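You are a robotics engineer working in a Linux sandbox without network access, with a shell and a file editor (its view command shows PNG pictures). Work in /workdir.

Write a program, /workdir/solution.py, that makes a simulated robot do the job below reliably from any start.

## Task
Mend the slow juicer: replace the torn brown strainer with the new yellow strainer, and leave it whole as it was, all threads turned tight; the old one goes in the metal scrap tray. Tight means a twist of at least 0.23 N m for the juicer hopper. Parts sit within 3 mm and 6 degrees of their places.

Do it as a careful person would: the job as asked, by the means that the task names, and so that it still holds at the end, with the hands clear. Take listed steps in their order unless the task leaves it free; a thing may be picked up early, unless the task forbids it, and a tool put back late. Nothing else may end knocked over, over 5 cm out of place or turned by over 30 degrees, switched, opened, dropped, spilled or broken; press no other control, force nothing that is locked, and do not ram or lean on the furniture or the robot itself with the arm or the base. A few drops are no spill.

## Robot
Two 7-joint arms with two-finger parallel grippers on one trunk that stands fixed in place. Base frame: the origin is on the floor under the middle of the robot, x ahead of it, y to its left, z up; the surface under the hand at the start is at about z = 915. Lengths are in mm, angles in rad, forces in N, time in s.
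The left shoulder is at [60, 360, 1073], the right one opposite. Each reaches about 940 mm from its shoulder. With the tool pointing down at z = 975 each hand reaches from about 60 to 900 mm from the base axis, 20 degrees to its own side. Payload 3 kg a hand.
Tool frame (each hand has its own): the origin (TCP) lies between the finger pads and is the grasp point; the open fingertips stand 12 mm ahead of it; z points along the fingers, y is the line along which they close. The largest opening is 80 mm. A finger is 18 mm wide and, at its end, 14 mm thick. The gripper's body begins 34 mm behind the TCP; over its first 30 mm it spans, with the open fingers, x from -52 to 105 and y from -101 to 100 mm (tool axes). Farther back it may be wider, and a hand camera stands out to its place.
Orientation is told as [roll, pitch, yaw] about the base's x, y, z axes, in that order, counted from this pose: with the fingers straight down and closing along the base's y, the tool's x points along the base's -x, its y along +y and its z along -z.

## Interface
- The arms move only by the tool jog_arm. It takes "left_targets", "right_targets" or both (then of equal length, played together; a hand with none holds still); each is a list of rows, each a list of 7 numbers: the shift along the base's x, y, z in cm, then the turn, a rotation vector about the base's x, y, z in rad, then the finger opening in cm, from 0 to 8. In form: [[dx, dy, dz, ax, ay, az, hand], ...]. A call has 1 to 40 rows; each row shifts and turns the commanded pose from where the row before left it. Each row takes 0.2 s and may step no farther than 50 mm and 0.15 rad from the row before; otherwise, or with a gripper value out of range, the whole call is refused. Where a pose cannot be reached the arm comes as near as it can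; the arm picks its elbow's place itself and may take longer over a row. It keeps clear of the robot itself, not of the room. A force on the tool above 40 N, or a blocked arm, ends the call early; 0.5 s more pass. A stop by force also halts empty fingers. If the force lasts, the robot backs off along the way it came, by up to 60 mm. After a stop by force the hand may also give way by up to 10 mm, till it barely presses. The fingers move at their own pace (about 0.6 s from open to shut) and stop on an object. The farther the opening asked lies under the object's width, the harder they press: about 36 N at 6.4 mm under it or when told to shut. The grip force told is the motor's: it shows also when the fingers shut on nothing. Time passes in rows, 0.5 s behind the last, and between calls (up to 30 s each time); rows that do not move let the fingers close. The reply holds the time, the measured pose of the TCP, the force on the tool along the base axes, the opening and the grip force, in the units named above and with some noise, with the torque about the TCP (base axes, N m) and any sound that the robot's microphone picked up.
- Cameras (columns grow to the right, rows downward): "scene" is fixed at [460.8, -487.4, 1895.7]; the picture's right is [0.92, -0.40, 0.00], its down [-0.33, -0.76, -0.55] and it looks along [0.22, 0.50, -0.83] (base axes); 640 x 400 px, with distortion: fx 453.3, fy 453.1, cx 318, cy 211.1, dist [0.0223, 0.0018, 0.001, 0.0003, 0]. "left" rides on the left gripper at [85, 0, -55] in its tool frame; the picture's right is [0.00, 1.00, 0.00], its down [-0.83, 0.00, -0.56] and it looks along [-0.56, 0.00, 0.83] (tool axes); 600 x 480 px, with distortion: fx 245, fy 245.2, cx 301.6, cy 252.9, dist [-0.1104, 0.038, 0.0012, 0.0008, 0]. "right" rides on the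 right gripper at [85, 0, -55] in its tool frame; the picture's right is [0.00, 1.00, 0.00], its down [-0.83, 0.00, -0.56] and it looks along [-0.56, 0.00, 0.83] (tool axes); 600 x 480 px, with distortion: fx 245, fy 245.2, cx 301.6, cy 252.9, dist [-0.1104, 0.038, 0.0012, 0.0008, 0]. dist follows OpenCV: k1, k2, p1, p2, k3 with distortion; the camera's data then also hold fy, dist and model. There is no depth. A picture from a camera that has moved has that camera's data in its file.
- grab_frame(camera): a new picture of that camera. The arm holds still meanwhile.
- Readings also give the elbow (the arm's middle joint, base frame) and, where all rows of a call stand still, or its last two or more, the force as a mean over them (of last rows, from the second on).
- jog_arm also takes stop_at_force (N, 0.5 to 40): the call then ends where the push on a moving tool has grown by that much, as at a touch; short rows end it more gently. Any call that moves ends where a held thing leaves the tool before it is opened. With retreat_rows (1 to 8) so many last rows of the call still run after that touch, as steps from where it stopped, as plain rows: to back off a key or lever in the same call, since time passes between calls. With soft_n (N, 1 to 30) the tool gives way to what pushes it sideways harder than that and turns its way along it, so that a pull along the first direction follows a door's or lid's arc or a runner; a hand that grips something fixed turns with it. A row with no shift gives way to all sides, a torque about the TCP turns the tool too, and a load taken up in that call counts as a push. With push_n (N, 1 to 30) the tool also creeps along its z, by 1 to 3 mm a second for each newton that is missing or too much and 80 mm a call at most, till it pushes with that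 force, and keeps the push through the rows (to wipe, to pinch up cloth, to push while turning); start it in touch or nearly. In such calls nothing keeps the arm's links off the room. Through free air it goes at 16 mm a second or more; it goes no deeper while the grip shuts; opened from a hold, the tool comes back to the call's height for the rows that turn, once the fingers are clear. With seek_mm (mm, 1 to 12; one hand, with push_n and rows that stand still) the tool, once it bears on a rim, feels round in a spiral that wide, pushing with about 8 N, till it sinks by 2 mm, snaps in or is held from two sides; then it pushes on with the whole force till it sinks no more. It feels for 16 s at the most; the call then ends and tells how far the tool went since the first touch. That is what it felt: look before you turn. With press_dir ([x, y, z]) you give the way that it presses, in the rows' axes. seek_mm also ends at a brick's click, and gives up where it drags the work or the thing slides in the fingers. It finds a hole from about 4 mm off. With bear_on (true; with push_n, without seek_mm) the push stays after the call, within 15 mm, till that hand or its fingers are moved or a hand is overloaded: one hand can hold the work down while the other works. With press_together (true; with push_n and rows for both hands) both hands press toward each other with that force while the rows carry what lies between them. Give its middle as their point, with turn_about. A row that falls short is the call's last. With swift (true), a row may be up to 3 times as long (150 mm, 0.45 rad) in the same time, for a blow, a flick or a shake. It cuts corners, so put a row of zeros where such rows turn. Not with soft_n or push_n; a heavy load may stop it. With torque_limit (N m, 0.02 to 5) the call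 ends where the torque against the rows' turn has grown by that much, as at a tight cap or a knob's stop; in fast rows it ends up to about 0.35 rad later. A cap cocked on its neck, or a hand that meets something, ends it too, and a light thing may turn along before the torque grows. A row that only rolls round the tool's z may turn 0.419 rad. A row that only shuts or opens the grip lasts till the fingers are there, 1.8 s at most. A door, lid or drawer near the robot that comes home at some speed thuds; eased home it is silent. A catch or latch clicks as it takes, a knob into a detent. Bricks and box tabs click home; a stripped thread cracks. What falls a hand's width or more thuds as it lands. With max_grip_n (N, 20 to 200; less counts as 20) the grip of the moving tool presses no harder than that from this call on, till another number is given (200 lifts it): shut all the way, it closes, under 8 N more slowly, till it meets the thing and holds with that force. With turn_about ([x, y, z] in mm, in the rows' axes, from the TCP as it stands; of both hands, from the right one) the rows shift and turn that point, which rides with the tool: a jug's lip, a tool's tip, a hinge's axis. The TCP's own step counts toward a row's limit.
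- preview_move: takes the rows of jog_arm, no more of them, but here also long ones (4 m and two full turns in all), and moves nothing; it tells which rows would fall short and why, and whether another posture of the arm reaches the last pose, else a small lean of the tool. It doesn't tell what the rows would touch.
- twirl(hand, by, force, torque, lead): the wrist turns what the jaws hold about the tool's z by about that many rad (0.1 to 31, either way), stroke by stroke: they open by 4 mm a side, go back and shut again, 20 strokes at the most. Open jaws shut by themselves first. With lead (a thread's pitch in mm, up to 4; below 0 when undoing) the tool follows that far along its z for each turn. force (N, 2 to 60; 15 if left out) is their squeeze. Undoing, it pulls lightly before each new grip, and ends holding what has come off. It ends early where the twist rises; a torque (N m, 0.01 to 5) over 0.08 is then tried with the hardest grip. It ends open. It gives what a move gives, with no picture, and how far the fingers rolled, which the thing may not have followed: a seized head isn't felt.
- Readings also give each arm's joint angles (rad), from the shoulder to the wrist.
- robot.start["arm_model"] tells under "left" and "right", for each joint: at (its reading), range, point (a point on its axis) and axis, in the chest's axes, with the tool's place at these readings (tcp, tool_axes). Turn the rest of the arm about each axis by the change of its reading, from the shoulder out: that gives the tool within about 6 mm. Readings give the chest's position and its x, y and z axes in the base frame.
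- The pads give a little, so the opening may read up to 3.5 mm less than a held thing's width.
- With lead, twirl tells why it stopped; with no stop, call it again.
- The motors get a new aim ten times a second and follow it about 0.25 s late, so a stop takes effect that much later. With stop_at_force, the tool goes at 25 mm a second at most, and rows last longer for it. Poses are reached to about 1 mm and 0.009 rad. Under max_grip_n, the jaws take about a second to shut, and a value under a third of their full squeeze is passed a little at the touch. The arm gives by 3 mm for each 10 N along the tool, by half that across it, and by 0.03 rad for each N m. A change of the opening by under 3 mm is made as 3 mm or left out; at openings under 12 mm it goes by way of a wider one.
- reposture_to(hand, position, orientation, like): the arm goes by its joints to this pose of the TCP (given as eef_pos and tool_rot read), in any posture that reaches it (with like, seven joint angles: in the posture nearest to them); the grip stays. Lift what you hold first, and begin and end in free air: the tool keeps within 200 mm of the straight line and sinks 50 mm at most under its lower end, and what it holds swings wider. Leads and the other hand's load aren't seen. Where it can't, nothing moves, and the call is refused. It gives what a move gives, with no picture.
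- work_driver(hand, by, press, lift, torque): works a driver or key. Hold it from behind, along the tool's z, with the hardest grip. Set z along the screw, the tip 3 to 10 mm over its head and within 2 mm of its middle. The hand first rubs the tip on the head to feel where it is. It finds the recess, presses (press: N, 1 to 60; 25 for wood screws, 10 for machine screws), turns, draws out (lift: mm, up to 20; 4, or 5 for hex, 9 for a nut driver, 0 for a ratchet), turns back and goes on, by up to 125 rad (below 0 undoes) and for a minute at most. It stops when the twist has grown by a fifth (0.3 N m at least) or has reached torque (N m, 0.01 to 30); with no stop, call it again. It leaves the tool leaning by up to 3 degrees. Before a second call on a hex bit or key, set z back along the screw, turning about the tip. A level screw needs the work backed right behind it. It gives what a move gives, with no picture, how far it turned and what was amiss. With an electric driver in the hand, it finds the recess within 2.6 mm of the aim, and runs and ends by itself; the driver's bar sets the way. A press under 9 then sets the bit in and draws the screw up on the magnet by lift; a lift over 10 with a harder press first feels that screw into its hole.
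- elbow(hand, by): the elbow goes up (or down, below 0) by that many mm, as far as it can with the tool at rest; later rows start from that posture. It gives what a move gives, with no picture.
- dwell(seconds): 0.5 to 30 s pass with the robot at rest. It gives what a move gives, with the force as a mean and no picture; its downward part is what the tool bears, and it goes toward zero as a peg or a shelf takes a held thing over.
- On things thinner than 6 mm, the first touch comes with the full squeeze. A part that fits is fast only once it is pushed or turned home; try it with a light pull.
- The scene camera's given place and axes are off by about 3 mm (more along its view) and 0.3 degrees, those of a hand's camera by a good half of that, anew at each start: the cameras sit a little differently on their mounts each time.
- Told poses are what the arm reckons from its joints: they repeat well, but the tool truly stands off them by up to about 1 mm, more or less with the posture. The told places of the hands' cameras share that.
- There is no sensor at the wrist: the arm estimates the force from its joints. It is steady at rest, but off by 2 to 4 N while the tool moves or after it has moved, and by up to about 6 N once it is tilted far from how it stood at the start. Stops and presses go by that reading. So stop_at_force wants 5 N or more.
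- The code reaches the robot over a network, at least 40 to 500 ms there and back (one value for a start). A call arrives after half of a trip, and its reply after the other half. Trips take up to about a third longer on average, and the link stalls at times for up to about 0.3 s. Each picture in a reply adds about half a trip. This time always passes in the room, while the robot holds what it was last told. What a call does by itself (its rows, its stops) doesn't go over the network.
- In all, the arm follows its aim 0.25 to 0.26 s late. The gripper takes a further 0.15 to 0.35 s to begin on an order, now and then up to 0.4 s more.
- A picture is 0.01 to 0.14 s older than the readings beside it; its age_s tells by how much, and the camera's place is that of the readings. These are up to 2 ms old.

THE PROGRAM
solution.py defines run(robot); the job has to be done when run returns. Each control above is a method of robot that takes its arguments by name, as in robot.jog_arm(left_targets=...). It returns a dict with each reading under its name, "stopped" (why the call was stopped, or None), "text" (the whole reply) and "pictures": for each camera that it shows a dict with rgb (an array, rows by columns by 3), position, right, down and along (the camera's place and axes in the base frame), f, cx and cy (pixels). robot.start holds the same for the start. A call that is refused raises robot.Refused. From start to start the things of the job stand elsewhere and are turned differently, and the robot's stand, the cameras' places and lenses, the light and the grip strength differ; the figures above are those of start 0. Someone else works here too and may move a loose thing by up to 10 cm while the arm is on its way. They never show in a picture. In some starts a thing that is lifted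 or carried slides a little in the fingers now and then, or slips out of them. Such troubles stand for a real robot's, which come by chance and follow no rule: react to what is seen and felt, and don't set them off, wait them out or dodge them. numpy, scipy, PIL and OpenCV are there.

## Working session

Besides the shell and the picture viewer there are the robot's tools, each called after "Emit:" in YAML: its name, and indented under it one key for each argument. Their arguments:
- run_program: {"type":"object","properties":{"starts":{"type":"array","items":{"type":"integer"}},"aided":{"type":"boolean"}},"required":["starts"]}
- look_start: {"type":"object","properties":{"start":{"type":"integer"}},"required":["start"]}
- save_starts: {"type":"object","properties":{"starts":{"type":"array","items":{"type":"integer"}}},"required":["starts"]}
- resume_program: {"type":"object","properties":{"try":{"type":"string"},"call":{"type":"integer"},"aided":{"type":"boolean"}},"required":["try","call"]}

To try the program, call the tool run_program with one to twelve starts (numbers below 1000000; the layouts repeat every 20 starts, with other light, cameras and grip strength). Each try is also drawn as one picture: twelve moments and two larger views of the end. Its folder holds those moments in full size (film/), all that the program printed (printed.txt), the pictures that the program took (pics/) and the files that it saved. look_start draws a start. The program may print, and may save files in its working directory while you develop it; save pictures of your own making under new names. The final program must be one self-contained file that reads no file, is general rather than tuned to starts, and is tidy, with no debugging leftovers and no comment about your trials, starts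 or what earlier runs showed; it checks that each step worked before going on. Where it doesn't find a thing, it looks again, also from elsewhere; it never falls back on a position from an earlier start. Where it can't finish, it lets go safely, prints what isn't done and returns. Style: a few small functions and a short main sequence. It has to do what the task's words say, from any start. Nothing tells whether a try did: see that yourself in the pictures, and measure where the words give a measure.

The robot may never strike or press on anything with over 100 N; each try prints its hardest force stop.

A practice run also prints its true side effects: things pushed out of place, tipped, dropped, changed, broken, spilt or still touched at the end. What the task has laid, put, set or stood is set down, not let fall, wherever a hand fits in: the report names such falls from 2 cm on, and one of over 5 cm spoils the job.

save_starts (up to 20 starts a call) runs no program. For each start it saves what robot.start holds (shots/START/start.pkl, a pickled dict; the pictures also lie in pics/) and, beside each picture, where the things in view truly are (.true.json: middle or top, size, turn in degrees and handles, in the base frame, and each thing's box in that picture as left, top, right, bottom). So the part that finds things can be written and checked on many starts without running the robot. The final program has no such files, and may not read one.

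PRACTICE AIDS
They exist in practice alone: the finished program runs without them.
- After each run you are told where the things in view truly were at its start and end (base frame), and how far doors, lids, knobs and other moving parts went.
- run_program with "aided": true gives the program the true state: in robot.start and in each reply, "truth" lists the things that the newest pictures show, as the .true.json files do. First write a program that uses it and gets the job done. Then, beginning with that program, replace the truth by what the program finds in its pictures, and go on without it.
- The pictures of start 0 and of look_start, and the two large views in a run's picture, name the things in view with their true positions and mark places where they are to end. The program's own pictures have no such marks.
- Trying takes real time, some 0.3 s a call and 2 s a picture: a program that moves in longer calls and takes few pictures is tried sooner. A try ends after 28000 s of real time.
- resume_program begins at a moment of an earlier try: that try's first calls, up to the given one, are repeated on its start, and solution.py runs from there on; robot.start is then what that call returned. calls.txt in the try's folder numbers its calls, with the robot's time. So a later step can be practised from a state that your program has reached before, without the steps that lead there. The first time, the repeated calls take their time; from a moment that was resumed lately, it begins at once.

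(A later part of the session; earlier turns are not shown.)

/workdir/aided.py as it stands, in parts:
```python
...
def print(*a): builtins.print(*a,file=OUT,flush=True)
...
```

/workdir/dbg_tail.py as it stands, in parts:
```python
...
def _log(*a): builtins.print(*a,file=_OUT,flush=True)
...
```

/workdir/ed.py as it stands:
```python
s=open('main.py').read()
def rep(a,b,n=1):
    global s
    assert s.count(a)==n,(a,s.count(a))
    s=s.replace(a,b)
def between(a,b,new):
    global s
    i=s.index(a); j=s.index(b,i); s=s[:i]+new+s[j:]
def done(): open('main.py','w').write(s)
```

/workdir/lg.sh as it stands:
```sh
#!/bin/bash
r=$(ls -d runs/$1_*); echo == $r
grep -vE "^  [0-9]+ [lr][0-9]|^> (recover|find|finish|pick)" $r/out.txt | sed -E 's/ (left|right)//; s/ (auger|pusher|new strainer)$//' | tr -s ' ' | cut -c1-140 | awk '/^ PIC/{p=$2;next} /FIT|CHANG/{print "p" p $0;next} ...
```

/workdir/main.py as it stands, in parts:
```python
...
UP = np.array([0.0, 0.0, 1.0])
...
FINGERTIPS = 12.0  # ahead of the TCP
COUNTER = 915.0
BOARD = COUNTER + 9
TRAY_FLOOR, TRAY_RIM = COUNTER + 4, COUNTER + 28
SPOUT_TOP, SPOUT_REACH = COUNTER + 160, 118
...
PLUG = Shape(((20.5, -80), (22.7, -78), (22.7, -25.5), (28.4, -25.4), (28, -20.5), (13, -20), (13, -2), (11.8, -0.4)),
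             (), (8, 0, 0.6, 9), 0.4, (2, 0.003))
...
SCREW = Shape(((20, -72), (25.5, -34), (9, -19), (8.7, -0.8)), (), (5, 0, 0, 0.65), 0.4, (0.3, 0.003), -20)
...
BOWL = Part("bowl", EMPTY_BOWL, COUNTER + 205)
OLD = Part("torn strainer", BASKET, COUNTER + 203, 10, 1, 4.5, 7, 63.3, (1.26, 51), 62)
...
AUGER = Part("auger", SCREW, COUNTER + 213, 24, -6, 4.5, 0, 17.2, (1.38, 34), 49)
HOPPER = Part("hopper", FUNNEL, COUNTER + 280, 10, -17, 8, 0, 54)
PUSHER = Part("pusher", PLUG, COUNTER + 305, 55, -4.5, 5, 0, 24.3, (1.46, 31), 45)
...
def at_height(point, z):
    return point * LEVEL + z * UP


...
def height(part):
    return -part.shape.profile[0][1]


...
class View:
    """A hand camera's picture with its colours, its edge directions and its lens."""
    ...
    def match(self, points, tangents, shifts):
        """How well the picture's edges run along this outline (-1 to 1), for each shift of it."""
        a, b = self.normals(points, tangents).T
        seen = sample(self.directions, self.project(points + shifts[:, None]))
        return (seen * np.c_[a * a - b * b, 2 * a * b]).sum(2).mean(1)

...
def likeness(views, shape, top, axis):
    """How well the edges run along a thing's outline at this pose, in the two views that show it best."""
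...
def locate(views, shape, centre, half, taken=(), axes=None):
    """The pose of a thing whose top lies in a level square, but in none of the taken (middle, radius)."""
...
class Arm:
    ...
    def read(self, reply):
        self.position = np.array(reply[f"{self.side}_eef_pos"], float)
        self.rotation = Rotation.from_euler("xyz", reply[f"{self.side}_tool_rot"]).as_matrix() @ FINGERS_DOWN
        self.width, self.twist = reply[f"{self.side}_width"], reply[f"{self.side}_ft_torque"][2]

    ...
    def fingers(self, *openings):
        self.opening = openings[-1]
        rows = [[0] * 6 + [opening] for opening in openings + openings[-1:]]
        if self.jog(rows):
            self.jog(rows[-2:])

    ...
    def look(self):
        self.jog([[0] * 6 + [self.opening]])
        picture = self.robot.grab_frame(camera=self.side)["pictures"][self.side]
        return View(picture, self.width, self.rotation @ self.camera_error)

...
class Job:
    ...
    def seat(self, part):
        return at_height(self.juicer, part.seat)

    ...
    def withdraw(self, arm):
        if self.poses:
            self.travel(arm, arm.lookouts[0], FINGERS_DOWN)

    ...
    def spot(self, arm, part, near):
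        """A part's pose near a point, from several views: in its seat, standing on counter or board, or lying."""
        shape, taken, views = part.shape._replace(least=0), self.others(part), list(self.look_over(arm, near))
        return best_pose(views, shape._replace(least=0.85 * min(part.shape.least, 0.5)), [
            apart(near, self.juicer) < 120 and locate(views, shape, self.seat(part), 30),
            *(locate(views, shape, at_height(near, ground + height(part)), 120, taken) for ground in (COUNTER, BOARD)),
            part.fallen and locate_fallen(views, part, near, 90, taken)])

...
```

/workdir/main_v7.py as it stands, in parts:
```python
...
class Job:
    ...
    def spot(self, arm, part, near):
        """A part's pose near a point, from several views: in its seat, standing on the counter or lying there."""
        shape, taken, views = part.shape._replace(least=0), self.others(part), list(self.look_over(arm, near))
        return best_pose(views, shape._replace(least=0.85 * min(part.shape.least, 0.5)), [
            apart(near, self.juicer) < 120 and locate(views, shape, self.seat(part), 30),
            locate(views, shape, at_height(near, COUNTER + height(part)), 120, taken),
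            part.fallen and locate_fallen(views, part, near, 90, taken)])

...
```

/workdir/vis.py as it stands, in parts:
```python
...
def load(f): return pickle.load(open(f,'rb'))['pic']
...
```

Emit:
resume_program:
  try: "027_start11"
  call: 159
  aided: true

```text
start 11: the program ran to its end; ended at 606 s after 171 calls; force stops 0; side effects: none; picture: runs/090_start11/film.png
truly, at the start (base frame, mm): slow juicer middle [558.0, 74.0, 1017.0], turned -89.0 degrees; new yellow strainer middle [552.0, 347.0, 960.0], turned 43.0 degrees; juicer pusher middle [558.0, 75.0, 1180.0], turned -89.0 degrees; juicer hopper middle [558.0, 75.0, 1152.0], turned -89.0 degrees; torn brown strainer middle [558.0, 75.0, 1082.0], turned -89.0 degrees; scrap tray top [593.0, -181.0, 919.0], turned -100.0 degrees; metal scrap tray middle [593.0, -181.0, 929.0], turned -100.0 degrees; small white board middle [568.0, 295.0, 919.0], turned -77.0 degrees
truly, at the end (base frame, mm): slow juicer middle [559.0, 76.0, 1017.0], turned -88.0 degrees; new yellow strainer middle [558.0, 77.0, 1082.0], turned 15.0 degrees; juicer auger middle [688.0, -58.0, 942.0], turned 63.0 degrees; juicer pusher middle [750.0, 517.0, 955.0], turned -47.0 degrees; juicer hopper middle [798.0, 381.0, 957.0], turned -57.0 degrees; torn brown strainer middle [592.0, -183.0, 955.0], turned -112.0 degrees; scrap tray top [593.0, -181.0, 919.0], turned -100.0 degrees; small white board middle [568.0, 295.0, 919.0], turned -77.0 degrees; metal scrap tray middle [593.0, -181.0, 929.0], turned -100.0 degrees
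truly, parts that move: hand coffee mill crank turns from 0 (shut) to 360 (open) degrees: 0 at the start, 0 to 0 on the way, 0 at the end; salad spinner lid turns from 0 (shut) to 100 (open) degrees: -0 at the start, -0 to -0 on the way, -0 at the end; hand coffee mill grounds drawer slides from 0 (shut) to 75 (open) mm: 0 at the start, 0 to 0 on the way, 0 at the end; salad spinner basket turns from 0 (shut) to 90 (open) degrees: 0 at the start, 0 to 0 on the way, 0 at the end; salad spinner crank turns from 0 (shut) to 360 (open) degrees: -0 at the start, -0 to -0 on the way, -0 at the end
setback: the auger slipped out of the fingers
setback: something is in the left hand's way
setback: something is in the left hand's way
setback: the auger slipped out of the fingers
FAILED ('027_start11', 281.5) the auger was not found
```

```bash
cd /workdir && cp main.py solution.py; for n in 087 088 089 090; do ./lg.sh $n 40; done
```

```text
== runs/087_start128
('082_start128', 380.7)
p0 CHANGES [[584.0, 300.0], [519.0, 188.0], [734.0, 528.0], [826.0, 73.0]]
p4 FIT SCREW 0.39 0.39 0.53 0.36 [839.9 26.3 947.9] [ 8.2 -55.4] err [-2.2 1. -1.8] - 0.40 0.46
> grasp auger [829.5 96.6 974.4] [833.1 72.6 942.6]
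> lay_out
p5 CHANGES [[585.0, 299.0], [519.0, 187.0], [603.0, 719.0]]
p9 FIT SCREW 0.48 0.57 0.65 0.53 [550.3 750.2 949.5] [-50.8 23.7] err [-1.8 -1.6 -0. ] - 0.29 0.61
> grasp auger [538.7 755.6 966.3] [555.6 747.8 948.2]
> set_down [786. 218. 915.]
p10 FIT SCREW 0.59 [780.9 219.4 987. ] [-0. 0.] err [-5.1 0.4 -0. ]
p11 FIT SCREW 0.58 [781.3 219.3 987. ] [-0. 0.] err [-4.7 0.3 -0. ]
> grasp auger [ 781.3 219.3 1009. ] [781.3 219.3 981. ]
> set_down [780.9 219.4 915. ]
END
== runs/088_start9
('028_start9', 311.0)
p0 CHANGES [[526.0, 247.0], [774.0, 172.0]]
p4 FIT SCREW 0.31 0.27 0.54 0.39 [777.7 126.9 948.2] [ -4.7 -56.2] err [0.7 2.2 0. ] - 0.32 0.47
> grasp auger [788.5 173.3 984.4] [781.7 174. 944.9]
> lay_out
SETBACK lay_out the auger slipped out of the fingers
p5 CHANGES [[539.0, 255.0], [717.0, 557.0]]
p9 FIT SCREW 0.46 0.61 0.14 0.39 [605.6 304.4 987. ] [ 0. -0.] err [ 6.6 4.4 -9. ] - 0.53 0.36
p13 FIT SCREW 0.51 0.45 0.37 0.39 [603.8 301.4 987. ] [ 0. -0.] err [ 4.8 1.4 -9. ] - 0.48 0.27
p14 FIT SCREW 0.47 [608.7 300.3 987. ] [-0. 0.] err [ 9.7 0.3 -9. ]
p15 FIT SCREW 0.47 [608.2 300.4 987. ] [-0. 0.] err [ 9.2 0.4 -9. ]
> grasp auger [ 608.2 300.4 1009. ] [608.2 300.4 981. ]
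SETBACK pick the auger has slid in the fingers
p17 CHANGES [[539.0, 256.0], [719.0, 558.0]]
p21 FIT SCREW 0.44 0.57 0.22 0.34 [606. 304.6 987. ] [0. 0.] err [ 7. 3.6 -9. ] - 0.51 0.36
p25 FIT SCREW 0.48 0.32 0.51 0.22 [602.5 298.5 987. ] [-0. -0.] err [ 3.5 -2.5 -9. ] - 0.49 0.28
p26 FIT SCREW 0.47 [608.8 302. 987. ] [-0. 0.] err [ 9.8 1. -9. ]
p27 FIT SCREW 0.43 [597.6 303.6 987. ] [-0. 0.] err [-1.4 2.6 -9. ]
p28 FIT SCREW 0.46 [609.1 301.8 987. ] [-0. 0.] err [10.1 0.8 -9. ]
p29 FIT SCREW 0.43 [597.9 303.5 987. ] [-0. 0.] err [-1.1 2.5 -9. ]
p30 FIT SCREW 0.47 [608.8 301.9 987. ] [-0. 0.] err [ 9.8 0.9 -9. ]
SETBACK pick the auger is not where it was expected
p31 CHANGES [[540.0, 255.0], [717.0, 557.0]]
p35 FIT SCREW 0.41 0.59 0.21 0.30 [607.5 304.1 987. ] [ 0. -0.] err [ 8.5 3.1 -9. ] - 0.50 0.36
p39 FIT SCREW 0.50 0.48 0.34 0.39 [603.9 303.3 987. ] [-0. -0.] err [ 4.9 2.3 -9. ] - 0.49 0.28
p40 FIT SCREW 0.46 [608.7 302. 987. ] [-0. 0.] err [ 9.7 1. -9. ]
p41 FIT SCREW 0.43 [598. 303.5 987. ] [0. 0.] err [-1. 2.5 -9. ]
p42 FIT SCREW 0.46 [609.4 301.8 987. ] [-0. 0.] err [10.4 0.8 -9. ]
p43 FIT SCREW 0.45 [607.9 302. 987. ] [-0. 0.] err [ 8.9 1. -9. ]
> grasp auger [ 607.9 302. 1009. ] [607.9 302. 981. ]
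SETBACK pick the auger has slid in the fingers
p45 CHANGES [[540.0, 255.0]]
p49 FIT SCREW 0.48 0.57 0.15 0.41 [605.2 307.1 987. ] [-0. 0.] err [ 6.2 4.1 -9. ] - 0.52 0.34
p53 FIT SCREW 0.48 0.29 0.51 0.22 [603.8 298.8 987. ] [ 0. -0.] err [ 4.8 -4.2 -9. ] - 0.49 0.27
p54 FIT SCREW 0.46 [609.2 303.8 987. ] [-0. 0.] err [10.2 0.8 -9. ]
p55 FIT SCREW 0.43 [597.9 305. 987. ] [0. 0.] err [-1.1 2. -9. ]
p56 FIT SCREW 0.47 [609.8 303.1 987. ] [-0. -0.] err [10.8 0.1 -9. ]
p57 FIT SCREW 0.46 [608.1 303.3 987. ] [-0. 0.] err [ 9.1 0.3 -9. ]
> grasp auger [ 608.1 303.3 1009. ] [608.1 303.3 981. ]
SETBACK pick the auger has slid in the fingers
== runs/089_start18
('028_start18', 56.7)
p0 CHANGES [[622.0, 197.0]]
p4 FIT PLUG 0.36 0.24 0.59 0.01 [633.3 138. 945.1] [ 1.8 -57. ] err [-1. 1.8 0.3] 0.27 0.24 0.47
> grasp pusher [644.8 197.8 981.4] [631.8 185.8 945.6]
SETBACK grasp the fingers met something on their way to the
p5 CHANGES [[621.0, 198.0]]
p9 FIT PLUG 0.36 0.29 0.58 -0.01 [632.6 138.6 945.1] [ 1.5 -57. ] err [-0.5 1.4 0.3] 0.25 0.25 0.47
> grasp pusher [644.4 198.3 981.4] [631.3 186.3 945.6]
SETBACK grasp the fingers met something on their way to the
p10 CHANGES [[621.0, 198.0]]
p14 FIT PLUG 0.36 0.29 0.58 -0.01 [632.6 138.4 944.9] [ 1.7 -57. ] err [-1.6 1.2 -0. ] 0.24 0.25 0.47
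> grasp pusher [645.5 150.6 965.5] [632.4 142.9 944.4]
SETBACK grasp something is in the hand's way
p15 CHANGES [[620.0, 198.0]]
p19 FIT PLUG 0.38 0.30 0.58 -0.02 [632.7 138.3 944.6] [ 1.7 -57. ] err [-1.5 1.1 -0.2] 0.26 0.25 0.48
> grasp pusher [645. 186.2 982.6] [631.3 186.1 945. ]
SETBACK grasp something is in the hand's way
p20 CHANGES [[620.0, 198.0]]
p24 FIT PLUG 0.38 0.28 0.58 -0.01 [632.6 138.3 944.8] [ 1.6 -57. ] err [-1.5 1. -0.1] 0.29 0.26 0.48
> grasp pusher [646. 142.7 966.6] [632.5 142.7 944.4]
SETBACK grasp something is in the hand's way
p25 CHANGES [[619.0, 199.0]]
p29 FIT PLUG 0.36 0.30 0.57 -0.01 [632.5 138.4 944.8] [ 1.6 -57. ] err [-1.6 1.2 -0.2] 0.25 0.24 0.46
> grasp pusher [630.8 198. 983.2] [631.2 186.2 945. ]
SETBACK grasp something is in the hand's way
p30 CHANGES [[618.0, 198.0]]
p34 FIT PLUG 0.37 0.29 0.58 -0.02 [632.5 138.4 945.2] [ 1.5 -57. ] err [-1.5 1.2 0.4] 0.25 0.26 0.47
> grasp pusher [639.4 143. 969.8] [632.4 142.9 944.8]
SETBACK grasp something is in the hand's way
p35 CHANGES [[621.0, 197.0]]
p39 FIT PLUG 0.36 0.30 0.58 -0.01 [632.7 138.5 945.2] [ 1.6 -57. ] err [-1.5 1.3 0.5] 0.28 0.25 0.47
> grasp pusher [635.4 210.5 977.2] [631.3 186.2 945.7]
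SETBACK grasp something is in the hand's way
p40 CHANGES [[619.0, 199.0]]
p44 FIT PLUG 0.36 0.28 0.57 -0.01 [632.9 138.3 944.7] [ 1.7 -57. ] err [-1.3 1.1 -0.1] 0.26 0.24 0.46
> grasp pusher [645.9 150.5 965.4] [632.8 142.8 944.3]
SETBACK grasp something is in the hand's way
p45 CHANGES [[620.0, 198.0]]
p49 FIT PLUG 0.36 0.31 0.58 -0.00 [632.5 138.4 944.6] [ 1.6 -57. ] err [-1.6 1.2 -0.2] 0.25 0.26 0.47
> grasp pusher [630.9 198. 983.2] [631.2 186.1 945. ]
== runs/090_start11
('027_start11', 281.5)
p0 CHANGES [[549.0, 351.0], [530.0, -147.0], [596.0, 173.0], [830.0, 57.0], [811.0, 747.0], [847.0, 716.0], [861.0, -141.0]]
p4 FIT SCREW 0.47 0.47 0.47 0.53 [825.3 149.2 949.2] [53.3 17.1] err [-0.2 -0.5 -0.5] - 0.38 0.50
p8 FIT SCREW 0.48 0.47 0.38 0.47 [824.8 149.1 949.7] [53.2 16.7] err [-0.7 -0.4 -0.5] - 0.41 0.48
> grasp auger [816. 160.2 970.7] [819.2 147.3 948.3]
> lay_out
SETBACK lay_out the auger slipped out of the fingers
p9 CHANGES [[550.0, 351.0], [531.0, -150.0], [811.0, 747.0], [852.0, 60.0], [851.0, 705.0]]
p13 FIT SCREW 0.59 0.59 0.73 0.48 [889.7 31.5 949.6] [ 37.6 -41.7] err [-1.9 0.7 0.4] - 0.43 0.66
> grasp auger [845.2 70.5 982.7] [858.2 66.4 945. ]
SETBACK grasp something is in the hand's way
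p14 CHANGES [[549.0, 352.0], [529.0, -149.0], [812.0, 746.0], [850.0, 58.0], [856.0, -24.0], [851.0, 705.0]]
p18 FIT SCREW 0.59 0.58 0.68 0.47 [889.3 31.6 949.9] [ 37.5 -41.6] err [-2.3 0.8 0.4] - 0.45 0.63
> grasp auger [844.9 70.5 982.5] [857.9 66.5 944.9]
SETBACK grasp something is in the hand's way
p19 CHANGES [[551.0, 345.0], [530.0, -147.0], [850.0, 67.0], [812.0, 750.0]]
p23 FIT SCREW 0.59 0.59 0.77 0.47 [888.1 32.2 950.5] [ 38.4 -41.4] err [-4. 1.1 2.2] - 0.44 0.68
> grasp auger [843.2 87.9 978.6] [856. 66.8 947.1]
> lay_out
SETBACK lay_out the auger slipped out of the fingers
p24 CHANGES [[550.0, 349.0], [531.0, -148.0], [811.0, 749.0], [854.0, 695.0]]
p28 FIT SCREW 0.25 0.31 0.38 0.21 [643.7 440.9 948.3] [ 37.5 -41.3] err [-67.8 524.8 -1.9] - 0.23 0.35
p32 NOFIT SCREW 0.27 0.06 0.02 0.32 [615.2 479.8 987. ] [-0. -0.] err [-72.8 537.8 9. ] - 0.30 0.28
p36 NOFIT SCREW 0.24 0.26 0.09 0.02 [840.7 766. 949.3] [-40.9 38.5] err [1.784e+02 7.998e+02 1.000e-01] - 0.17 0.25
p40 NOFIT SCREW 0.25 0.25 0.03 -0.05 [903.4 711.2 949. ] [ 48.5 -28.4] err [184.9 787. -0. ] - 0.18 0.25
p44 NOFIT SCREW -0.02 -0.00 0.11 0.22 [704.3 5.6 987. ] [0. 0.] err [16.3 63.6 9. ] - 0.17 -
END
```

```bash
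cd /workdir && cat > e.py <<'EOF'
exec(open('ed.py').read())
rep('''COUNTER = 915.0
''','''COUNTER = 915.0
BOARD = COUNTER + 9
''')
rep('''            locate(views, shape, at_height(near, COUNTER + height(part)), 120, taken),
''','''            *(locate(views, shape, at_height(near, ground + height(part)), 120, taken) for ground in (COUNTER, BOARD)),
''')
rep('''in its seat, standing on the counter or lying there."""''','''in its seat, standing on counter or board, or lying."""''')
done()
EOF
python3 e.py; awk 'length>120' main.py; cp main.py solution.py; cat > t29.py <<'EOF'
import re,glob,pickle,cv2,numpy as np
from main import *
from multiprocessing import Pool
jobs=[]
for f in sorted(glob.glob('runs/0[2-9]*/out.txt')):
    pic=-1; n=0
    for l in open(f):
        if l.startswith('  PIC'): pic=int(l.split()[1])
        m=re.match(r'  FIT (SCREW|PLUG) (\S+ ){4}\[\s*(\S+)\s+(\S+)\s+(\S+?)\s*\] \[\s*-?0\.\d?\s+-?0\.\d?\s*\] err',l)
        if m and float(m[5])<1010 and n<2: n+=1; jobs.append((f[:-8],pic,m[1],np.array([float(m[3]),float(m[4]),0])))
def go(j):
    run,pic,name,near=j; P=pickle.load(open(run+'/log.pkl','rb'))[pic-3:pic+1]; views=[]
    for e in P:
        p=dict(e['pic']); p['rgb']=cv2.imdecode(p['png'],1); views.append(View(p,e['width'],e['R']@e['err']))
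    part=AUGER if name=='SCREW' else PUSHER; shape=part.shape._replace(least=0)
    T=[t for e in P for t in e['truth'] if t['name']=='juicer '+part.name]
    out=[]
    for g in (COUNTER,BOARD):
        q=locate(views,shape,at_height(near,g+height(part)),60)
        out.append(q and (round(float(likeness(views,shape,*q)),2),q[0].round().tolist()))
    return run,name,T[-1]['centre'] if T else None,out
with Pool(4) as p:
    for r in p.map(go,jobs): print(r)
EOF
timeout 500 python3 t29.py
```

```text
('runs/088_start9', 'SCREW', [599.0, 300.0, 960.0], [(0.54, [607.0, 303.0, 987.0]), (0.62, [599.0, 302.0, 996.0])])
('runs/088_start9', 'SCREW', [599.0, 300.0, 960.0], [(0.49, [603.0, 297.0, 987.0]), (0.58, [599.0, 302.0, 996.0])])
```

```bash
cd /workdir && cp main.py main_v8.py && python3 - <<'EOF'
import ast,re
s=open('main.py').read(); t=ast.parse(s)
names={n.name for n in ast.walk(t) if isinstance(n,(ast.FunctionDef,ast.ClassDef))}|{x.id for n in t.body if isinstance(n,ast.Assign) for g in n.targets for x in ast.walk(g) if isinstance(x,ast.Name)}
print('used once:',[n for n in names if len(re.findall(r'\b'+n+r'\b',s))<2])
EOF
grep -B1 -m1 "> calibrate right" runs/081_start3/out.txt | cut -c1-100; grep CAL runs/081_start3/out.txt | head -1
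cat > un_tail.py <<'EOF'

def _run(robot):
    job = Job(robot); arm = job.left; job.juicer = np.array([550, 124, 0.]); arm.fingers(5)
    job.poses = {p: (job.seat(p), UP) for p in (BOWL, OLD)}
    job.withdraw(arm); arm.look()
    for part, name in ((AUGER, 'juicer auger'), (PUSHER, 'juicer pusher'), (HOPPER, 'juicer hopper')):
        if name in _TR: _log('TRUE', name, _TR[name]['centre']); job.spot(arm, part, np.array(_TR[name]['centre']) + [20, -25, 0])
    job.withdraw(arm)
EOF
cat main.py dbg_tail.py un_tail.py > solution.py; grep -n "set_down" runs/081_start3/out.txt | head -3; awk '/> set_down/{n++} n==3{print; if(++k>12) exit}' runs/081_start3/out.txt | cut -c1-90
```

```text
used once: []
  76 l22 t=156.0 p=[480.9, 299.8, 1329.3] r=[0.005, 0.003, -0.003] F=[0.7, -0.8, 0.3] Tz=0.17 w=45.1
> calibrate right [ 548.8  123.6 1118. ]
  CAL [ 3.   1.2 -3.2] [548.6 123.1   0. ]
44:> set_down left [738. 570. 915.]
71:> set_down left [794. 438. 915.]
93:> set_down left [798. 298. 915.]
> set_down left [798. 298. 915.]
  69 l4 t=134.1 p=[547.8, 123.7, 1211.2] r=[-0.002, 0.005, -0.452] F=[1.0, -0.5, -1.0] Tz=
  70 l19 t=138.7 p=[797.2, 298.7, 1114.3] r=[-0.002, 0.0, -0.084] F=[-1.1, -2.7, -1.2] Tz=
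  71 l5 t=143.3 p=[797.4, 298.1, 1017.4] r=[-0.002, 0.0, -0.084] F=[0.0, -0.7, 0.0] Tz=0.1
  72 l17 t=147.2 p=[797.4, 298.4, 981.1] r=[-0.002, 0.0, -0.084] F=[0.8, 0.9, 0.5] Tz=0.0 
  73 l2 t=148.6 p=[797.4, 298.4, 981.1] r=[-0.002, 0.0, -0.084] F=[0.5, 0.6, 0.8] Tz=0.0 w
  74 l3 t=149.9 p=[797.4, 297.9, 1025.8] r=[-0.002, 0.0, -0.084] F=[-0.3, -1.6, -0.1] Tz=-
  75 l2 t=150.9 p=[797.1, 298.3, 1052.0] r=[-0.002, 0.0, -0.084] F=[-1.1, -0.6, -0.7] Tz=-
  76 l22 t=156.0 p=[480.9, 299.8, 1329.3] r=[0.005, 0.003, -0.003] F=[0.7, -0.8, 0.3] Tz=0
> calibrate right [ 548.8  123.6 1118. ]
  77 r23 t=161.2 p=[530.1, 104.5, 1167.3] r=[0.002, 0.005, 2.185] F=[0.1, -1.3, 0.3] Tz=-0
  78 r1 t=162.0 p=[530.1, 104.7, 1167.1] r=[0.0, 0.003, 2.182] F=[-0.1, -1.1, 0.6] Tz=0.08
  PIC 12
```

Emit:
resume_program:
  try: "081_start3"
  call: 90
  aided: true

```text
start 3: the program ran to its end; ended at 198 s after 14 calls; force stops 0; side effects: none; picture: runs/091_start3/film.png
truly, at the start (base frame, mm): slow juicer middle [549.0, 123.0, 1017.0], turned -111.0 degrees; new yellow strainer middle [491.0, 418.0, 960.0], turned -142.0 degrees; juicer pusher middle [550.0, 124.0, 1180.0], turned -111.0 degrees; juicer hopper middle [550.0, 124.0, 1152.0], turned -111.0 degrees; torn brown strainer middle [550.0, 124.0, 1082.0], turned -111.0 degrees; scrap tray top [528.0, -194.0, 919.0], turned -122.0 degrees
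truly, at the end (base frame, mm): slow juicer middle [549.0, 122.0, 1017.0], turned -111.0 degrees; new yellow strainer middle [491.0, 418.0, 960.0], turned -142.0 degrees; juicer auger middle [799.0, 298.0, 951.0], turned -90.0 degrees; juicer pusher middle [738.0, 571.0, 955.0], turned -68.0 degrees; juicer hopper middle [796.0, 437.0, 957.0], turned -79.0 degrees; torn brown strainer middle [550.0, 124.0, 1082.0], turned -111.0 degrees; scrap tray top [528.0, -194.0, 919.0], turned -122.0 degrees; leaflet middle [988.0, 55.0, 1048.0], turned -90.0 degrees; small white board middle [555.0, 373.0, 919.0], turned -64.0 degrees; salad spinner crank middle [1030.0, 325.0, 983.0], turned to -0.0 degrees (shut 0.0, open 360.0); metal scrap tray middle [528.0, -194.0, 929.0], turned -122.0 degrees; salad spinner lid middle [1028.0, 480.0, 1063.0], turned to -0.0 degrees (shut 0.0, open 100.0); salad spinner middle [1030.0, 472.0, 985.0], turned -90.0 degrees; salad spinner basket middle [1030.0, 480.0, 978.0], turned to 0.0 degrees (shut 0.0, open 90.0)
truly, parts that move: hand coffee mill crank turns from 0 (shut) to 360 (open) degrees: 0 at the start, 0 to 0 on the way, 0 at the end; salad spinner lid turns from 0 (shut) to 100 (open) degrees: -0 at the start, -0 to -0 on the way, -0 at the end; hand coffee mill grounds drawer slides from 0 (shut) to 75 (open) mm: 0 at the start, 0 to 0 on the way, 0 at the end; salad spinner basket turns from 0 (shut) to 90 (open) degrees: 0 at the start, 0 to 0 on the way, 0 at the end; salad spinner crank turns from 0 (shut) to 360 (open) degrees: -0 at the start, -0 to -0 on the way, -0 at the end
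centre']); job.spot(arm, part, np.array(_TR[name]['centre']) + [20, -25, 0])
                                                             ~~~~~~~~^^^^^^^^^^^^^^^^^^^^^^^^^^^^^^^^^^^^^^^^^^^^^^^^^^^^^^^^^
  File "solution.py", line 620, in spot
    shape, taken, views = part.shape._replace(least=0), self.others(part), list(self.look_over(arm, near))
                                                                           ~~~~^^^^^^^^^^^^^^^^^^^^^^^^^^^
  File "solution.py", line 610, in look_over
    self.travel(arm, place, arm.facing(place))
    ~~~~~~~~~~~^^^^^^^^^^^^^^^^^^^^^^^^^^^^^^^
  File "solution.py", line 544, in travel
    arm.move(goal, rotation, floor=floor)
    ~~~~~~~~^^^^^^^^^^^^^^^^^^^^^^^^^^^^^
  File "solution.py", line 383, in move
    raise Setback(f"the {self.side} hand did not get where it was sent")
<run_path>.Setback: the left hand did not get where it was sent
```

```bash
cd /workdir && cp main.py solution.py; grep -E "TRUE|FIT|Trace|Error" runs/091_*/out.txt | cut -c1-170
```

```text
TRUE juicer auger [799.0, 298.0, 951.0]
Traceback (most recent call last):
```

Emit:
run_program:
  starts: [130,131,132,133,134,135,136,137,138,139]
  aided: false

```text
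start 130: the program ran to its end; ended at 529 s after 263 calls; force stops 0; side effects: none; picture: runs/092_start130/film.png
truly, at the start (base frame, mm): slow juicer middle [616.0, 63.0, 1017.0], turned -95.0 degrees; new yellow strainer middle [633.0, 348.0, 960.0], turned 28.0 degrees; juicer pusher middle [616.0, 64.0, 1180.0], turned -95.0 degrees; juicer hopper middle [616.0, 64.0, 1152.0], turned -95.0 degrees; torn brown strainer middle [616.0, 64.0, 1082.0], turned -95.0 degrees; scrap tray top [541.0, -207.0, 919.0], turned -88.0 degrees; small white board middle [609.0, 325.0, 919.0], turned -83.0 degrees
truly, at the end (base frame, mm): slow juicer middle [616.0, 63.0, 1017.0], turned -96.0 degrees; new yellow strainer middle [616.0, 65.0, 1082.0], turned 16.0 degrees; juicer pusher middle [616.0, 64.0, 1180.0], turned -96.0 degrees; juicer hopper middle [617.0, 64.0, 1152.0], turned -96.0 degrees; torn brown strainer middle [540.0, -210.0, 955.0], turned -117.0 degrees; scrap tray top [541.0, -207.0, 919.0], turned -88.0 degrees; metal scrap tray middle [541.0, -207.0, 929.0], turned -88.0 degrees; small white board middle [609.0, 325.0, 919.0], turned -83.0 degrees
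truly, parts that move: salad spinner lid turns from 0 (shut) to 100 (open) degrees: -0 at the start, -0 to -0 on the way, -0 at the end; salad spinner basket turns from 0 (shut) to 90 (open) degrees: 0 at the start, 0 to 0 on the way, 0 at the end; salad spinner crank turns from 0 (shut) to 360 (open) degrees: -0 at the start, -0 to -0 on the way, -0 at the end; hand coffee mill grounds drawer slides from 0 (shut) to 75 (open) mm: 0 at the start, 0 to 0 on the way, 0 at the end; hand coffee mill crank turns from 0 (shut) to 360 (open) degrees: 0 at the start, 0 to 0 on the way, 0 at the end

start 131: the program ran to its end; ended at 441 s after 230 calls; force stops 0; side effects: none; picture: runs/092_start131/film.png
truly, at the start (base frame, mm): slow juicer middle [558.0, 74.0, 1017.0], turned -89.0 degrees; new yellow strainer middle [552.0, 347.0, 960.0], turned 43.0 degrees; juicer pusher middle [558.0, 75.0, 1180.0], turned -89.0 degrees; juicer hopper middle [558.0, 75.0, 1152.0], turned -89.0 degrees; torn brown strainer middle [558.0, 75.0, 1082.0], turned -89.0 degrees; scrap tray top [593.0, -181.0, 919.0], turned -100.0 degrees
truly, at the end (base frame, mm): slow juicer middle [558.0, 72.0, 1017.0], turned -95.0 degrees; new yellow strainer middle [558.0, 72.0, 1082.0], turned 1.0 degrees; juicer pusher middle [558.0, 73.0, 1180.0], turned -89.0 degrees; juicer hopper middle [558.0, 73.0, 1152.0], turned -94.0 degrees; torn brown strainer middle [593.0, -183.0, 955.0], turned -112.0 degrees; scrap tray top [593.0, -181.0, 919.0], turned -100.0 degrees; small white board middle [568.0, 295.0, 919.0], turned -77.0 degrees; metal scrap tray middle [593.0, -181.0, 929.0], turned -100.0 degrees
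truly, parts that move: salad spinner lid turns from 0 (shut) to 100 (open) degrees: -0 at the start, -0 to -0 on the way, -0 at the end; hand coffee mill grounds drawer slides from 0 (shut) to 75 (open) mm: 0 at the start, 0 to 0 on the way, 0 at the end; salad spinner basket turns from 0 (shut) to 90 (open) degrees: 0 at the start, 0 to 0 on the way, 0 at the end; salad spinner crank turns from 0 (shut) to 360 (open) degrees: -0 at the start, -0 to -0 on the way, -0 at the end

start 132: the program ran to its end; ended at 467 s after 261 calls; force stops 0; side effects: none; picture: runs/092_start132/film.png
truly, at the start (base frame, mm): slow juicer middle [576.0, 41.0, 1017.0], turned -98.0 degrees; new yellow strainer middle [542.0, 244.0, 957.0], turned -180.0 degrees; juicer pusher middle [576.0, 43.0, 1180.0], turned -98.0 degrees; juicer hopper middle [576.0, 43.0, 1152.0], turned -98.0 degrees; torn brown strainer middle [576.0, 43.0, 1082.0], turned -98.0 degrees; scrap tray top [537.0, -182.0, 919.0], turned -90.0 degrees
truly, at the end (base frame, mm): slow juicer middle [575.0, 40.0, 1017.0], turned -100.0 degrees; new yellow strainer middle [576.0, 42.0, 1082.0], turned 161.0 degrees; juicer pusher middle [575.0, 41.0, 1180.0], turned -98.0 degrees; juicer hopper middle [576.0, 42.0, 1152.0], turned -98.0 degrees; torn brown strainer middle [534.0, -187.0, 955.0], turned -126.0 degrees; scrap tray top [537.0, -182.0, 919.0], turned -90.0 degrees; small white board middle [589.0, 335.0, 919.0], turned -91.0 degrees; metal scrap tray middle [537.0, -182.0, 929.0], turned -90.0 degrees
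truly, parts that move: hand coffee mill crank turns from 0 (shut) to 360 (open) degrees: 0 at the start, 0 to 0 on the way, 0 at the end; salad spinner lid turns from 0 (shut) to 100 (open) degrees: -0 at the start, -0 to -0 on the way, -0 at the end; salad spinner basket turns from 0 (shut) to 90 (open) degrees: 0 at the start, 0 to 0 on the way, 0 at the end; hand coffee mill grounds drawer slides from 0 (shut) to 75 (open) mm: 0 at the start, 0 to 0 on the way, 0 at the end; salad spinner crank turns from 0 (shut) to 360 (open) degrees: -0 at the start, -0 to -0 on the way, -0 at the end

start 133: the program ran to its end; ended at 586 s after 314 calls; force stops 0; side effects: none; picture: runs/092_start133/film.png
truly, at the start (base frame, mm): slow juicer middle [575.0, 84.0, 1017.0], turned -49.0 degrees; new yellow strainer middle [539.0, 371.0, 958.0], turned 137.0 degrees; juicer pusher middle [574.0, 85.0, 1180.0], turned -49.0 degrees; juicer hopper middle [574.0, 85.0, 1152.0], turned -49.0 degrees; torn brown strainer middle [574.0, 85.0, 1082.0], turned -49.0 degrees; scrap tray top [586.0, -237.0, 919.0], turned -65.0 degrees
truly, at the end (base frame, mm): slow juicer middle [575.0, 84.0, 1017.0], turned -50.0 degrees; new yellow strainer middle [574.0, 84.0, 1082.0], turned 107.0 degrees; juicer pusher middle [574.0, 85.0, 1180.0], turned -148.0 degrees; juicer hopper middle [575.0, 84.0, 1152.0], turned -48.0 degrees; torn brown strainer middle [586.0, -236.0, 955.0], turned -76.0 degrees; scrap tray top [586.0, -237.0, 919.0], turned -65.0 degrees; metal scrap tray middle [586.0, -237.0, 929.0], turned -65.0 degrees; small white board middle [621.0, 332.0, 919.0], turned -101.0 degrees
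truly, parts that move: salad spinner lid turns from 0 (shut) to 100 (open) degrees: -0 at the start, -0 to -0 on the way, -0 at the end; salad spinner basket turns from 0 (shut) to 90 (open) degrees: 0 at the start, 0 to 0 on the way, 0 at the end; hand coffee mill grounds drawer slides from 0 (shut) to 75 (open) mm: 0 at the start, 0 to 0 on the way, 0 at the end; salad spinner crank turns from 0 (shut) to 360 (open) degrees: -0 at the start, -0 to -0 on the way, -0 at the end; hand coffee mill crank turns from 0 (shut) to 360 (open) degrees: 0 at the start, 0 to 0 on the way, 0 at the end

start 134: the program ran to its end; ended at 430 s after 230 calls; force stops 0; side effects: none; picture: runs/092_start134/film.png
truly, at the start (base frame, mm): slow juicer middle [601.0, 96.0, 1017.0], turned -82.0 degrees; new yellow strainer middle [587.0, 399.0, 960.0], turned 153.0 degrees; juicer pusher middle [601.0, 97.0, 1180.0], turned -82.0 degrees; juicer hopper middle [601.0, 97.0, 1152.0], turned -82.0 degrees; torn brown strainer middle [601.0, 97.0, 1082.0], turned -82.0 degrees; scrap tray top [566.0, -234.0, 919.0], turned -62.0 degrees
truly, at the end (base frame, mm): slow juicer middle [601.0, 96.0, 1017.0], turned -83.0 degrees; new yellow strainer middle [600.0, 98.0, 1082.0], turned 123.0 degrees; juicer pusher middle [600.0, 98.0, 1180.0], turned -82.0 degrees; juicer hopper middle [601.0, 98.0, 1152.0], turned -82.0 degrees; torn brown strainer middle [568.0, -234.0, 955.0], turned -108.0 degrees; scrap tray top [566.0, -234.0, 919.0], turned -62.0 degrees; metal scrap tray middle [566.0, -234.0, 929.0], turned -62.0 degrees; small white board middle [633.0, 365.0, 919.0], turned -90.0 degrees
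truly, parts that move: hand coffee mill crank turns from 0 (shut) to 360 (open) degrees: 0 at the start, 0 to 0 on the way, 0 at the end; hand coffee mill grounds drawer slides from 0 (shut) to 75 (open) mm: 0 at the start, 0 to 0 on the way, 0 at the end; salad spinner lid turns from 0 (shut) to 100 (open) degrees: -0 at the start, -0 to -0 on the way, -0 at the end; salad spinner basket turns from 0 (shut) to 90 (open) degrees: 0 at the start, 0 to 0 on the way, 0 at the end; salad spinner crank turns from 0 (shut) to 360 (open) degrees: -0 at the start, -0 to -0 on the way, -0 at the end

start 135: the program ran to its end; ended at 405 s after 235 calls; force stops 0; side effects: none; picture: runs/092_start135/film.png
truly, at the start (base frame, mm): slow juicer middle [596.0, 59.0, 1017.0], turned -68.0 degrees; new yellow strainer middle [571.0, 365.0, 960.0], turned 73.0 degrees; juicer pusher middle [596.0, 60.0, 1180.0], turned -68.0 degrees; juicer hopper middle [596.0, 60.0, 1152.0], turned -68.0 degrees; torn brown strainer middle [596.0, 60.0, 1082.0], turned -68.0 degrees; scrap tray top [562.0, -226.0, 919.0], turned -111.0 degrees
truly, at the end (base frame, mm): slow juicer middle [595.0, 61.0, 1017.0], turned -73.0 degrees; new yellow strainer middle [595.0, 62.0, 1082.0], turned 38.0 degrees; juicer pusher middle [594.0, 62.0, 1180.0], turned -68.0 degrees; juicer hopper middle [595.0, 62.0, 1152.0], turned -72.0 degrees; torn brown strainer middle [559.0, -226.0, 955.0], turned -91.0 degrees; scrap tray top [562.0, -226.0, 919.0], turned -111.0 degrees; metal scrap tray middle [562.0, -226.0, 929.0], turned -111.0 degrees; small white board middle [605.0, 318.0, 919.0], turned -62.0 degrees
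truly, parts that move: salad spinner lid turns from 0 (shut) to 100 (open) degrees: -0 at the start, -0 to -0 on the way, -0 at the end; hand coffee mill grounds drawer slides from 0 (shut) to 75 (open) mm: 0 at the start, 0 to 0 on the way, 0 at the end; salad spinner basket turns from 0 (shut) to 90 (open) degrees: 0 at the start, 0 to 0 on the way, 0 at the end; salad spinner crank turns from 0 (shut) to 360 (open) degrees: -0 at the start, -0 to -0 on the way, -0 at the end

start 136: the program ran to its end; ended at 450 s after 237 calls; force stops 0; side effects: none; picture: runs/092_start136/film.png
truly, at the start (base frame, mm): slow juicer middle [592.0, 77.0, 1017.0], turned -107.0 degrees; new yellow strainer middle [543.0, 356.0, 957.0], turned 111.0 degrees; juicer pusher middle [592.0, 78.0, 1180.0], turned -107.0 degrees; juicer hopper middle [592.0, 78.0, 1152.0], turned -107.0 degrees; torn brown strainer middle [592.0, 78.0, 1082.0], turned -107.0 degrees; scrap tray top [547.0, -198.0, 919.0], turned -89.0 degrees
truly, at the end (base frame, mm): slow juicer middle [590.0, 76.0, 1017.0], turned -112.0 degrees; new yellow strainer middle [590.0, 77.0, 1082.0], turned 80.0 degrees; juicer pusher middle [590.0, 77.0, 1180.0], turned -108.0 degrees; juicer hopper middle [591.0, 77.0, 1152.0], turned -111.0 degrees; torn brown strainer middle [546.0, -201.0, 955.0], turned -128.0 degrees; scrap tray top [547.0, -198.0, 919.0], turned -89.0 degrees; metal scrap tray middle [547.0, -198.0, 929.0], turned -89.0 degrees; small white board middle [635.0, 344.0, 919.0], turned -96.0 degrees
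truly, parts that move: salad spinner lid turns from 0 (shut) to 100 (open) degrees: -0 at the start, -0 to -0 on the way, -0 at the end; salad spinner basket turns from 0 (shut) to 90 (open) degrees: 0 at the start, 0 to 0 on the way, 0 at the end; hand coffee mill grounds drawer slides from 0 (shut) to 75 (open) mm: 0 at the start, 0 to 0 on the way, 0 at the end; salad spinner crank turns from 0 (shut) to 360 (open) degrees: -0 at the start, -0 to -0 on the way, -0 at the end

start 137: the program ran to its end; ended at 414 s after 229 calls; force stops 0; side effects: none; picture: runs/092_start137/film.png
truly, at the start (base frame, mm): slow juicer middle [577.0, 60.0, 1017.0], turned -126.0 degrees; new yellow strainer middle [584.0, 374.0, 960.0], turned -96.0 degrees; juicer pusher middle [578.0, 61.0, 1180.0], turned -126.0 degrees; juicer hopper middle [578.0, 61.0, 1152.0], turned -126.0 degrees; torn brown strainer middle [578.0, 61.0, 1082.0], turned -126.0 degrees; scrap tray top [585.0, -227.0, 919.0], turned -78.0 degrees
truly, at the end (base frame, mm): slow juicer middle [575.0, 58.0, 1017.0], turned -131.0 degrees; new yellow strainer middle [576.0, 59.0, 1082.0], turned -132.0 degrees; juicer pusher middle [576.0, 59.0, 1180.0], turned -126.0 degrees; juicer hopper middle [576.0, 59.0, 1152.0], turned -130.0 degrees; torn brown strainer middle [583.0, -228.0, 955.0], turned -151.0 degrees; scrap tray top [585.0, -227.0, 919.0], turned -78.0 degrees; metal scrap tray middle [585.0, -227.0, 929.0], turned -78.0 degrees; small white board middle [613.0, 309.0, 919.0], turned -90.0 degrees
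truly, parts that move: hand coffee mill crank turns from 0 (shut) to 360 (open) degrees: 0 at the start, 0 to 0 on the way, 0 at the end; salad spinner lid turns from 0 (shut) to 100 (open) degrees: -0 at the start, -0 to -0 on the way, -0 at the end; salad spinner basket turns from 0 (shut) to 90 (open) degrees: 0 at the start, 0 to 0 on the way, 0 at the end; hand coffee mill grounds drawer slides from 0 (shut) to 75 (open) mm: 0 at the start, 0 to 0 on the way, 0 at the end; salad spinner crank turns from 0 (shut) to 360 (open) degrees: -0 at the start, -0 to -0 on the way, -0 at the end

start 138: the program ran to its end; ended at 569 s after 302 calls; force stops 0; side effects: none; picture: runs/092_start138/film.png
truly, at the start (base frame, mm): slow juicer middle [545.0, 109.0, 1017.0], turned -98.0 degrees; new yellow strainer middle [563.0, 317.0, 960.0], turned 59.0 degrees; juicer pusher middle [545.0, 110.0, 1180.0], turned -98.0 degrees; juicer hopper middle [545.0, 110.0, 1152.0], turned -98.0 degrees; torn brown strainer middle [545.0, 110.0, 1082.0], turned -98.0 degrees; scrap tray top [499.0, -181.0, 919.0], turned -87.0 degrees; small white board middle [524.0, 351.0, 919.0], turned -66.0 degrees
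truly, at the end (base frame, mm): slow juicer middle [545.0, 109.0, 1017.0], turned -104.0 degrees; new yellow strainer middle [546.0, 110.0, 1082.0], turned 16.0 degrees; juicer pusher middle [544.0, 110.0, 1180.0], turned -97.0 degrees; juicer hopper middle [545.0, 110.0, 1152.0], turned -103.0 degrees; torn brown strainer middle [498.0, -182.0, 955.0], turned -120.0 degrees; scrap tray top [499.0, -181.0, 919.0], turned -87.0 degrees; small white board middle [524.0, 351.0, 919.0], turned -66.0 degrees; metal scrap tray middle [499.0, -181.0, 929.0], turned -87.0 degrees
truly, parts that move: salad spinner lid turns from 0 (shut) to 100 (open) degrees: -0 at the start, -0 to -0 on the way, -0 at the end; salad spinner basket turns from 0 (shut) to 90 (open) degrees: 0 at the start, 0 to 0 on the way, 0 at the end; salad spinner crank turns from 0 (shut) to 360 (open) degrees: -0 at the start, -0 to -0 on the way, -0 at the end; hand coffee mill grounds drawer slides from 0 (shut) to 75 (open) mm: 0 at the start, 0 to 0 on the way, 0 at the end

start 139: the program ran to its end; ended at 459 s after 237 calls; force stops 0; side effects: none; picture: runs/092_start139/film.png
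truly, at the start (base frame, mm): slow juicer middle [590.0, 38.0, 1017.0], turned -73.0 degrees; new yellow strainer middle [580.0, 402.0, 957.0], turned 53.0 degrees; juicer pusher middle [590.0, 39.0, 1180.0], turned -73.0 degrees; juicer hopper middle [590.0, 39.0, 1152.0], turned -73.0 degrees; scrap tray top [560.0, -244.0, 919.0], turned -92.0 degrees
truly, at the end (base frame, mm): slow juicer middle [589.0, 38.0, 1017.0], turned -76.0 degrees; new yellow strainer middle [588.0, 39.0, 1082.0], turned 15.0 degrees; juicer pusher middle [588.0, 39.0, 1180.0], turned -74.0 degrees; juicer hopper middle [589.0, 39.0, 1152.0], turned -75.0 degrees; torn brown strainer middle [558.0, -246.0, 955.0], turned -98.0 degrees; scrap tray top [560.0, -244.0, 919.0], turned -92.0 degrees; metal scrap tray middle [560.0, -244.0, 929.0], turned -92.0 degrees; small white board middle [593.0, 303.0, 919.0], turned -104.0 degrees
truly, parts that move: hand coffee mill crank turns from 0 (shut) to 360 (open) degrees: 0 at the start, 0 to 0 on the way, 0 at the end; salad spinner lid turns from 0 (shut) to 100 (open) degrees: -0 at the start, -0 to -0 on the way, -0 at the end; salad spinner basket turns from 0 (shut) to 90 (open) degrees: 0 at the start, 0 to 0 on the way, 0 at the end; hand coffee mill grounds drawer slides from 0 (shut) to 75 (open) mm: 0 at the start, 0 to 0 on the way, 0 at the end; salad spinner crank turns from 0 (shut) to 360 (open) degrees: -0 at the start, -0 to -0 on the way, -0 at the end
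```

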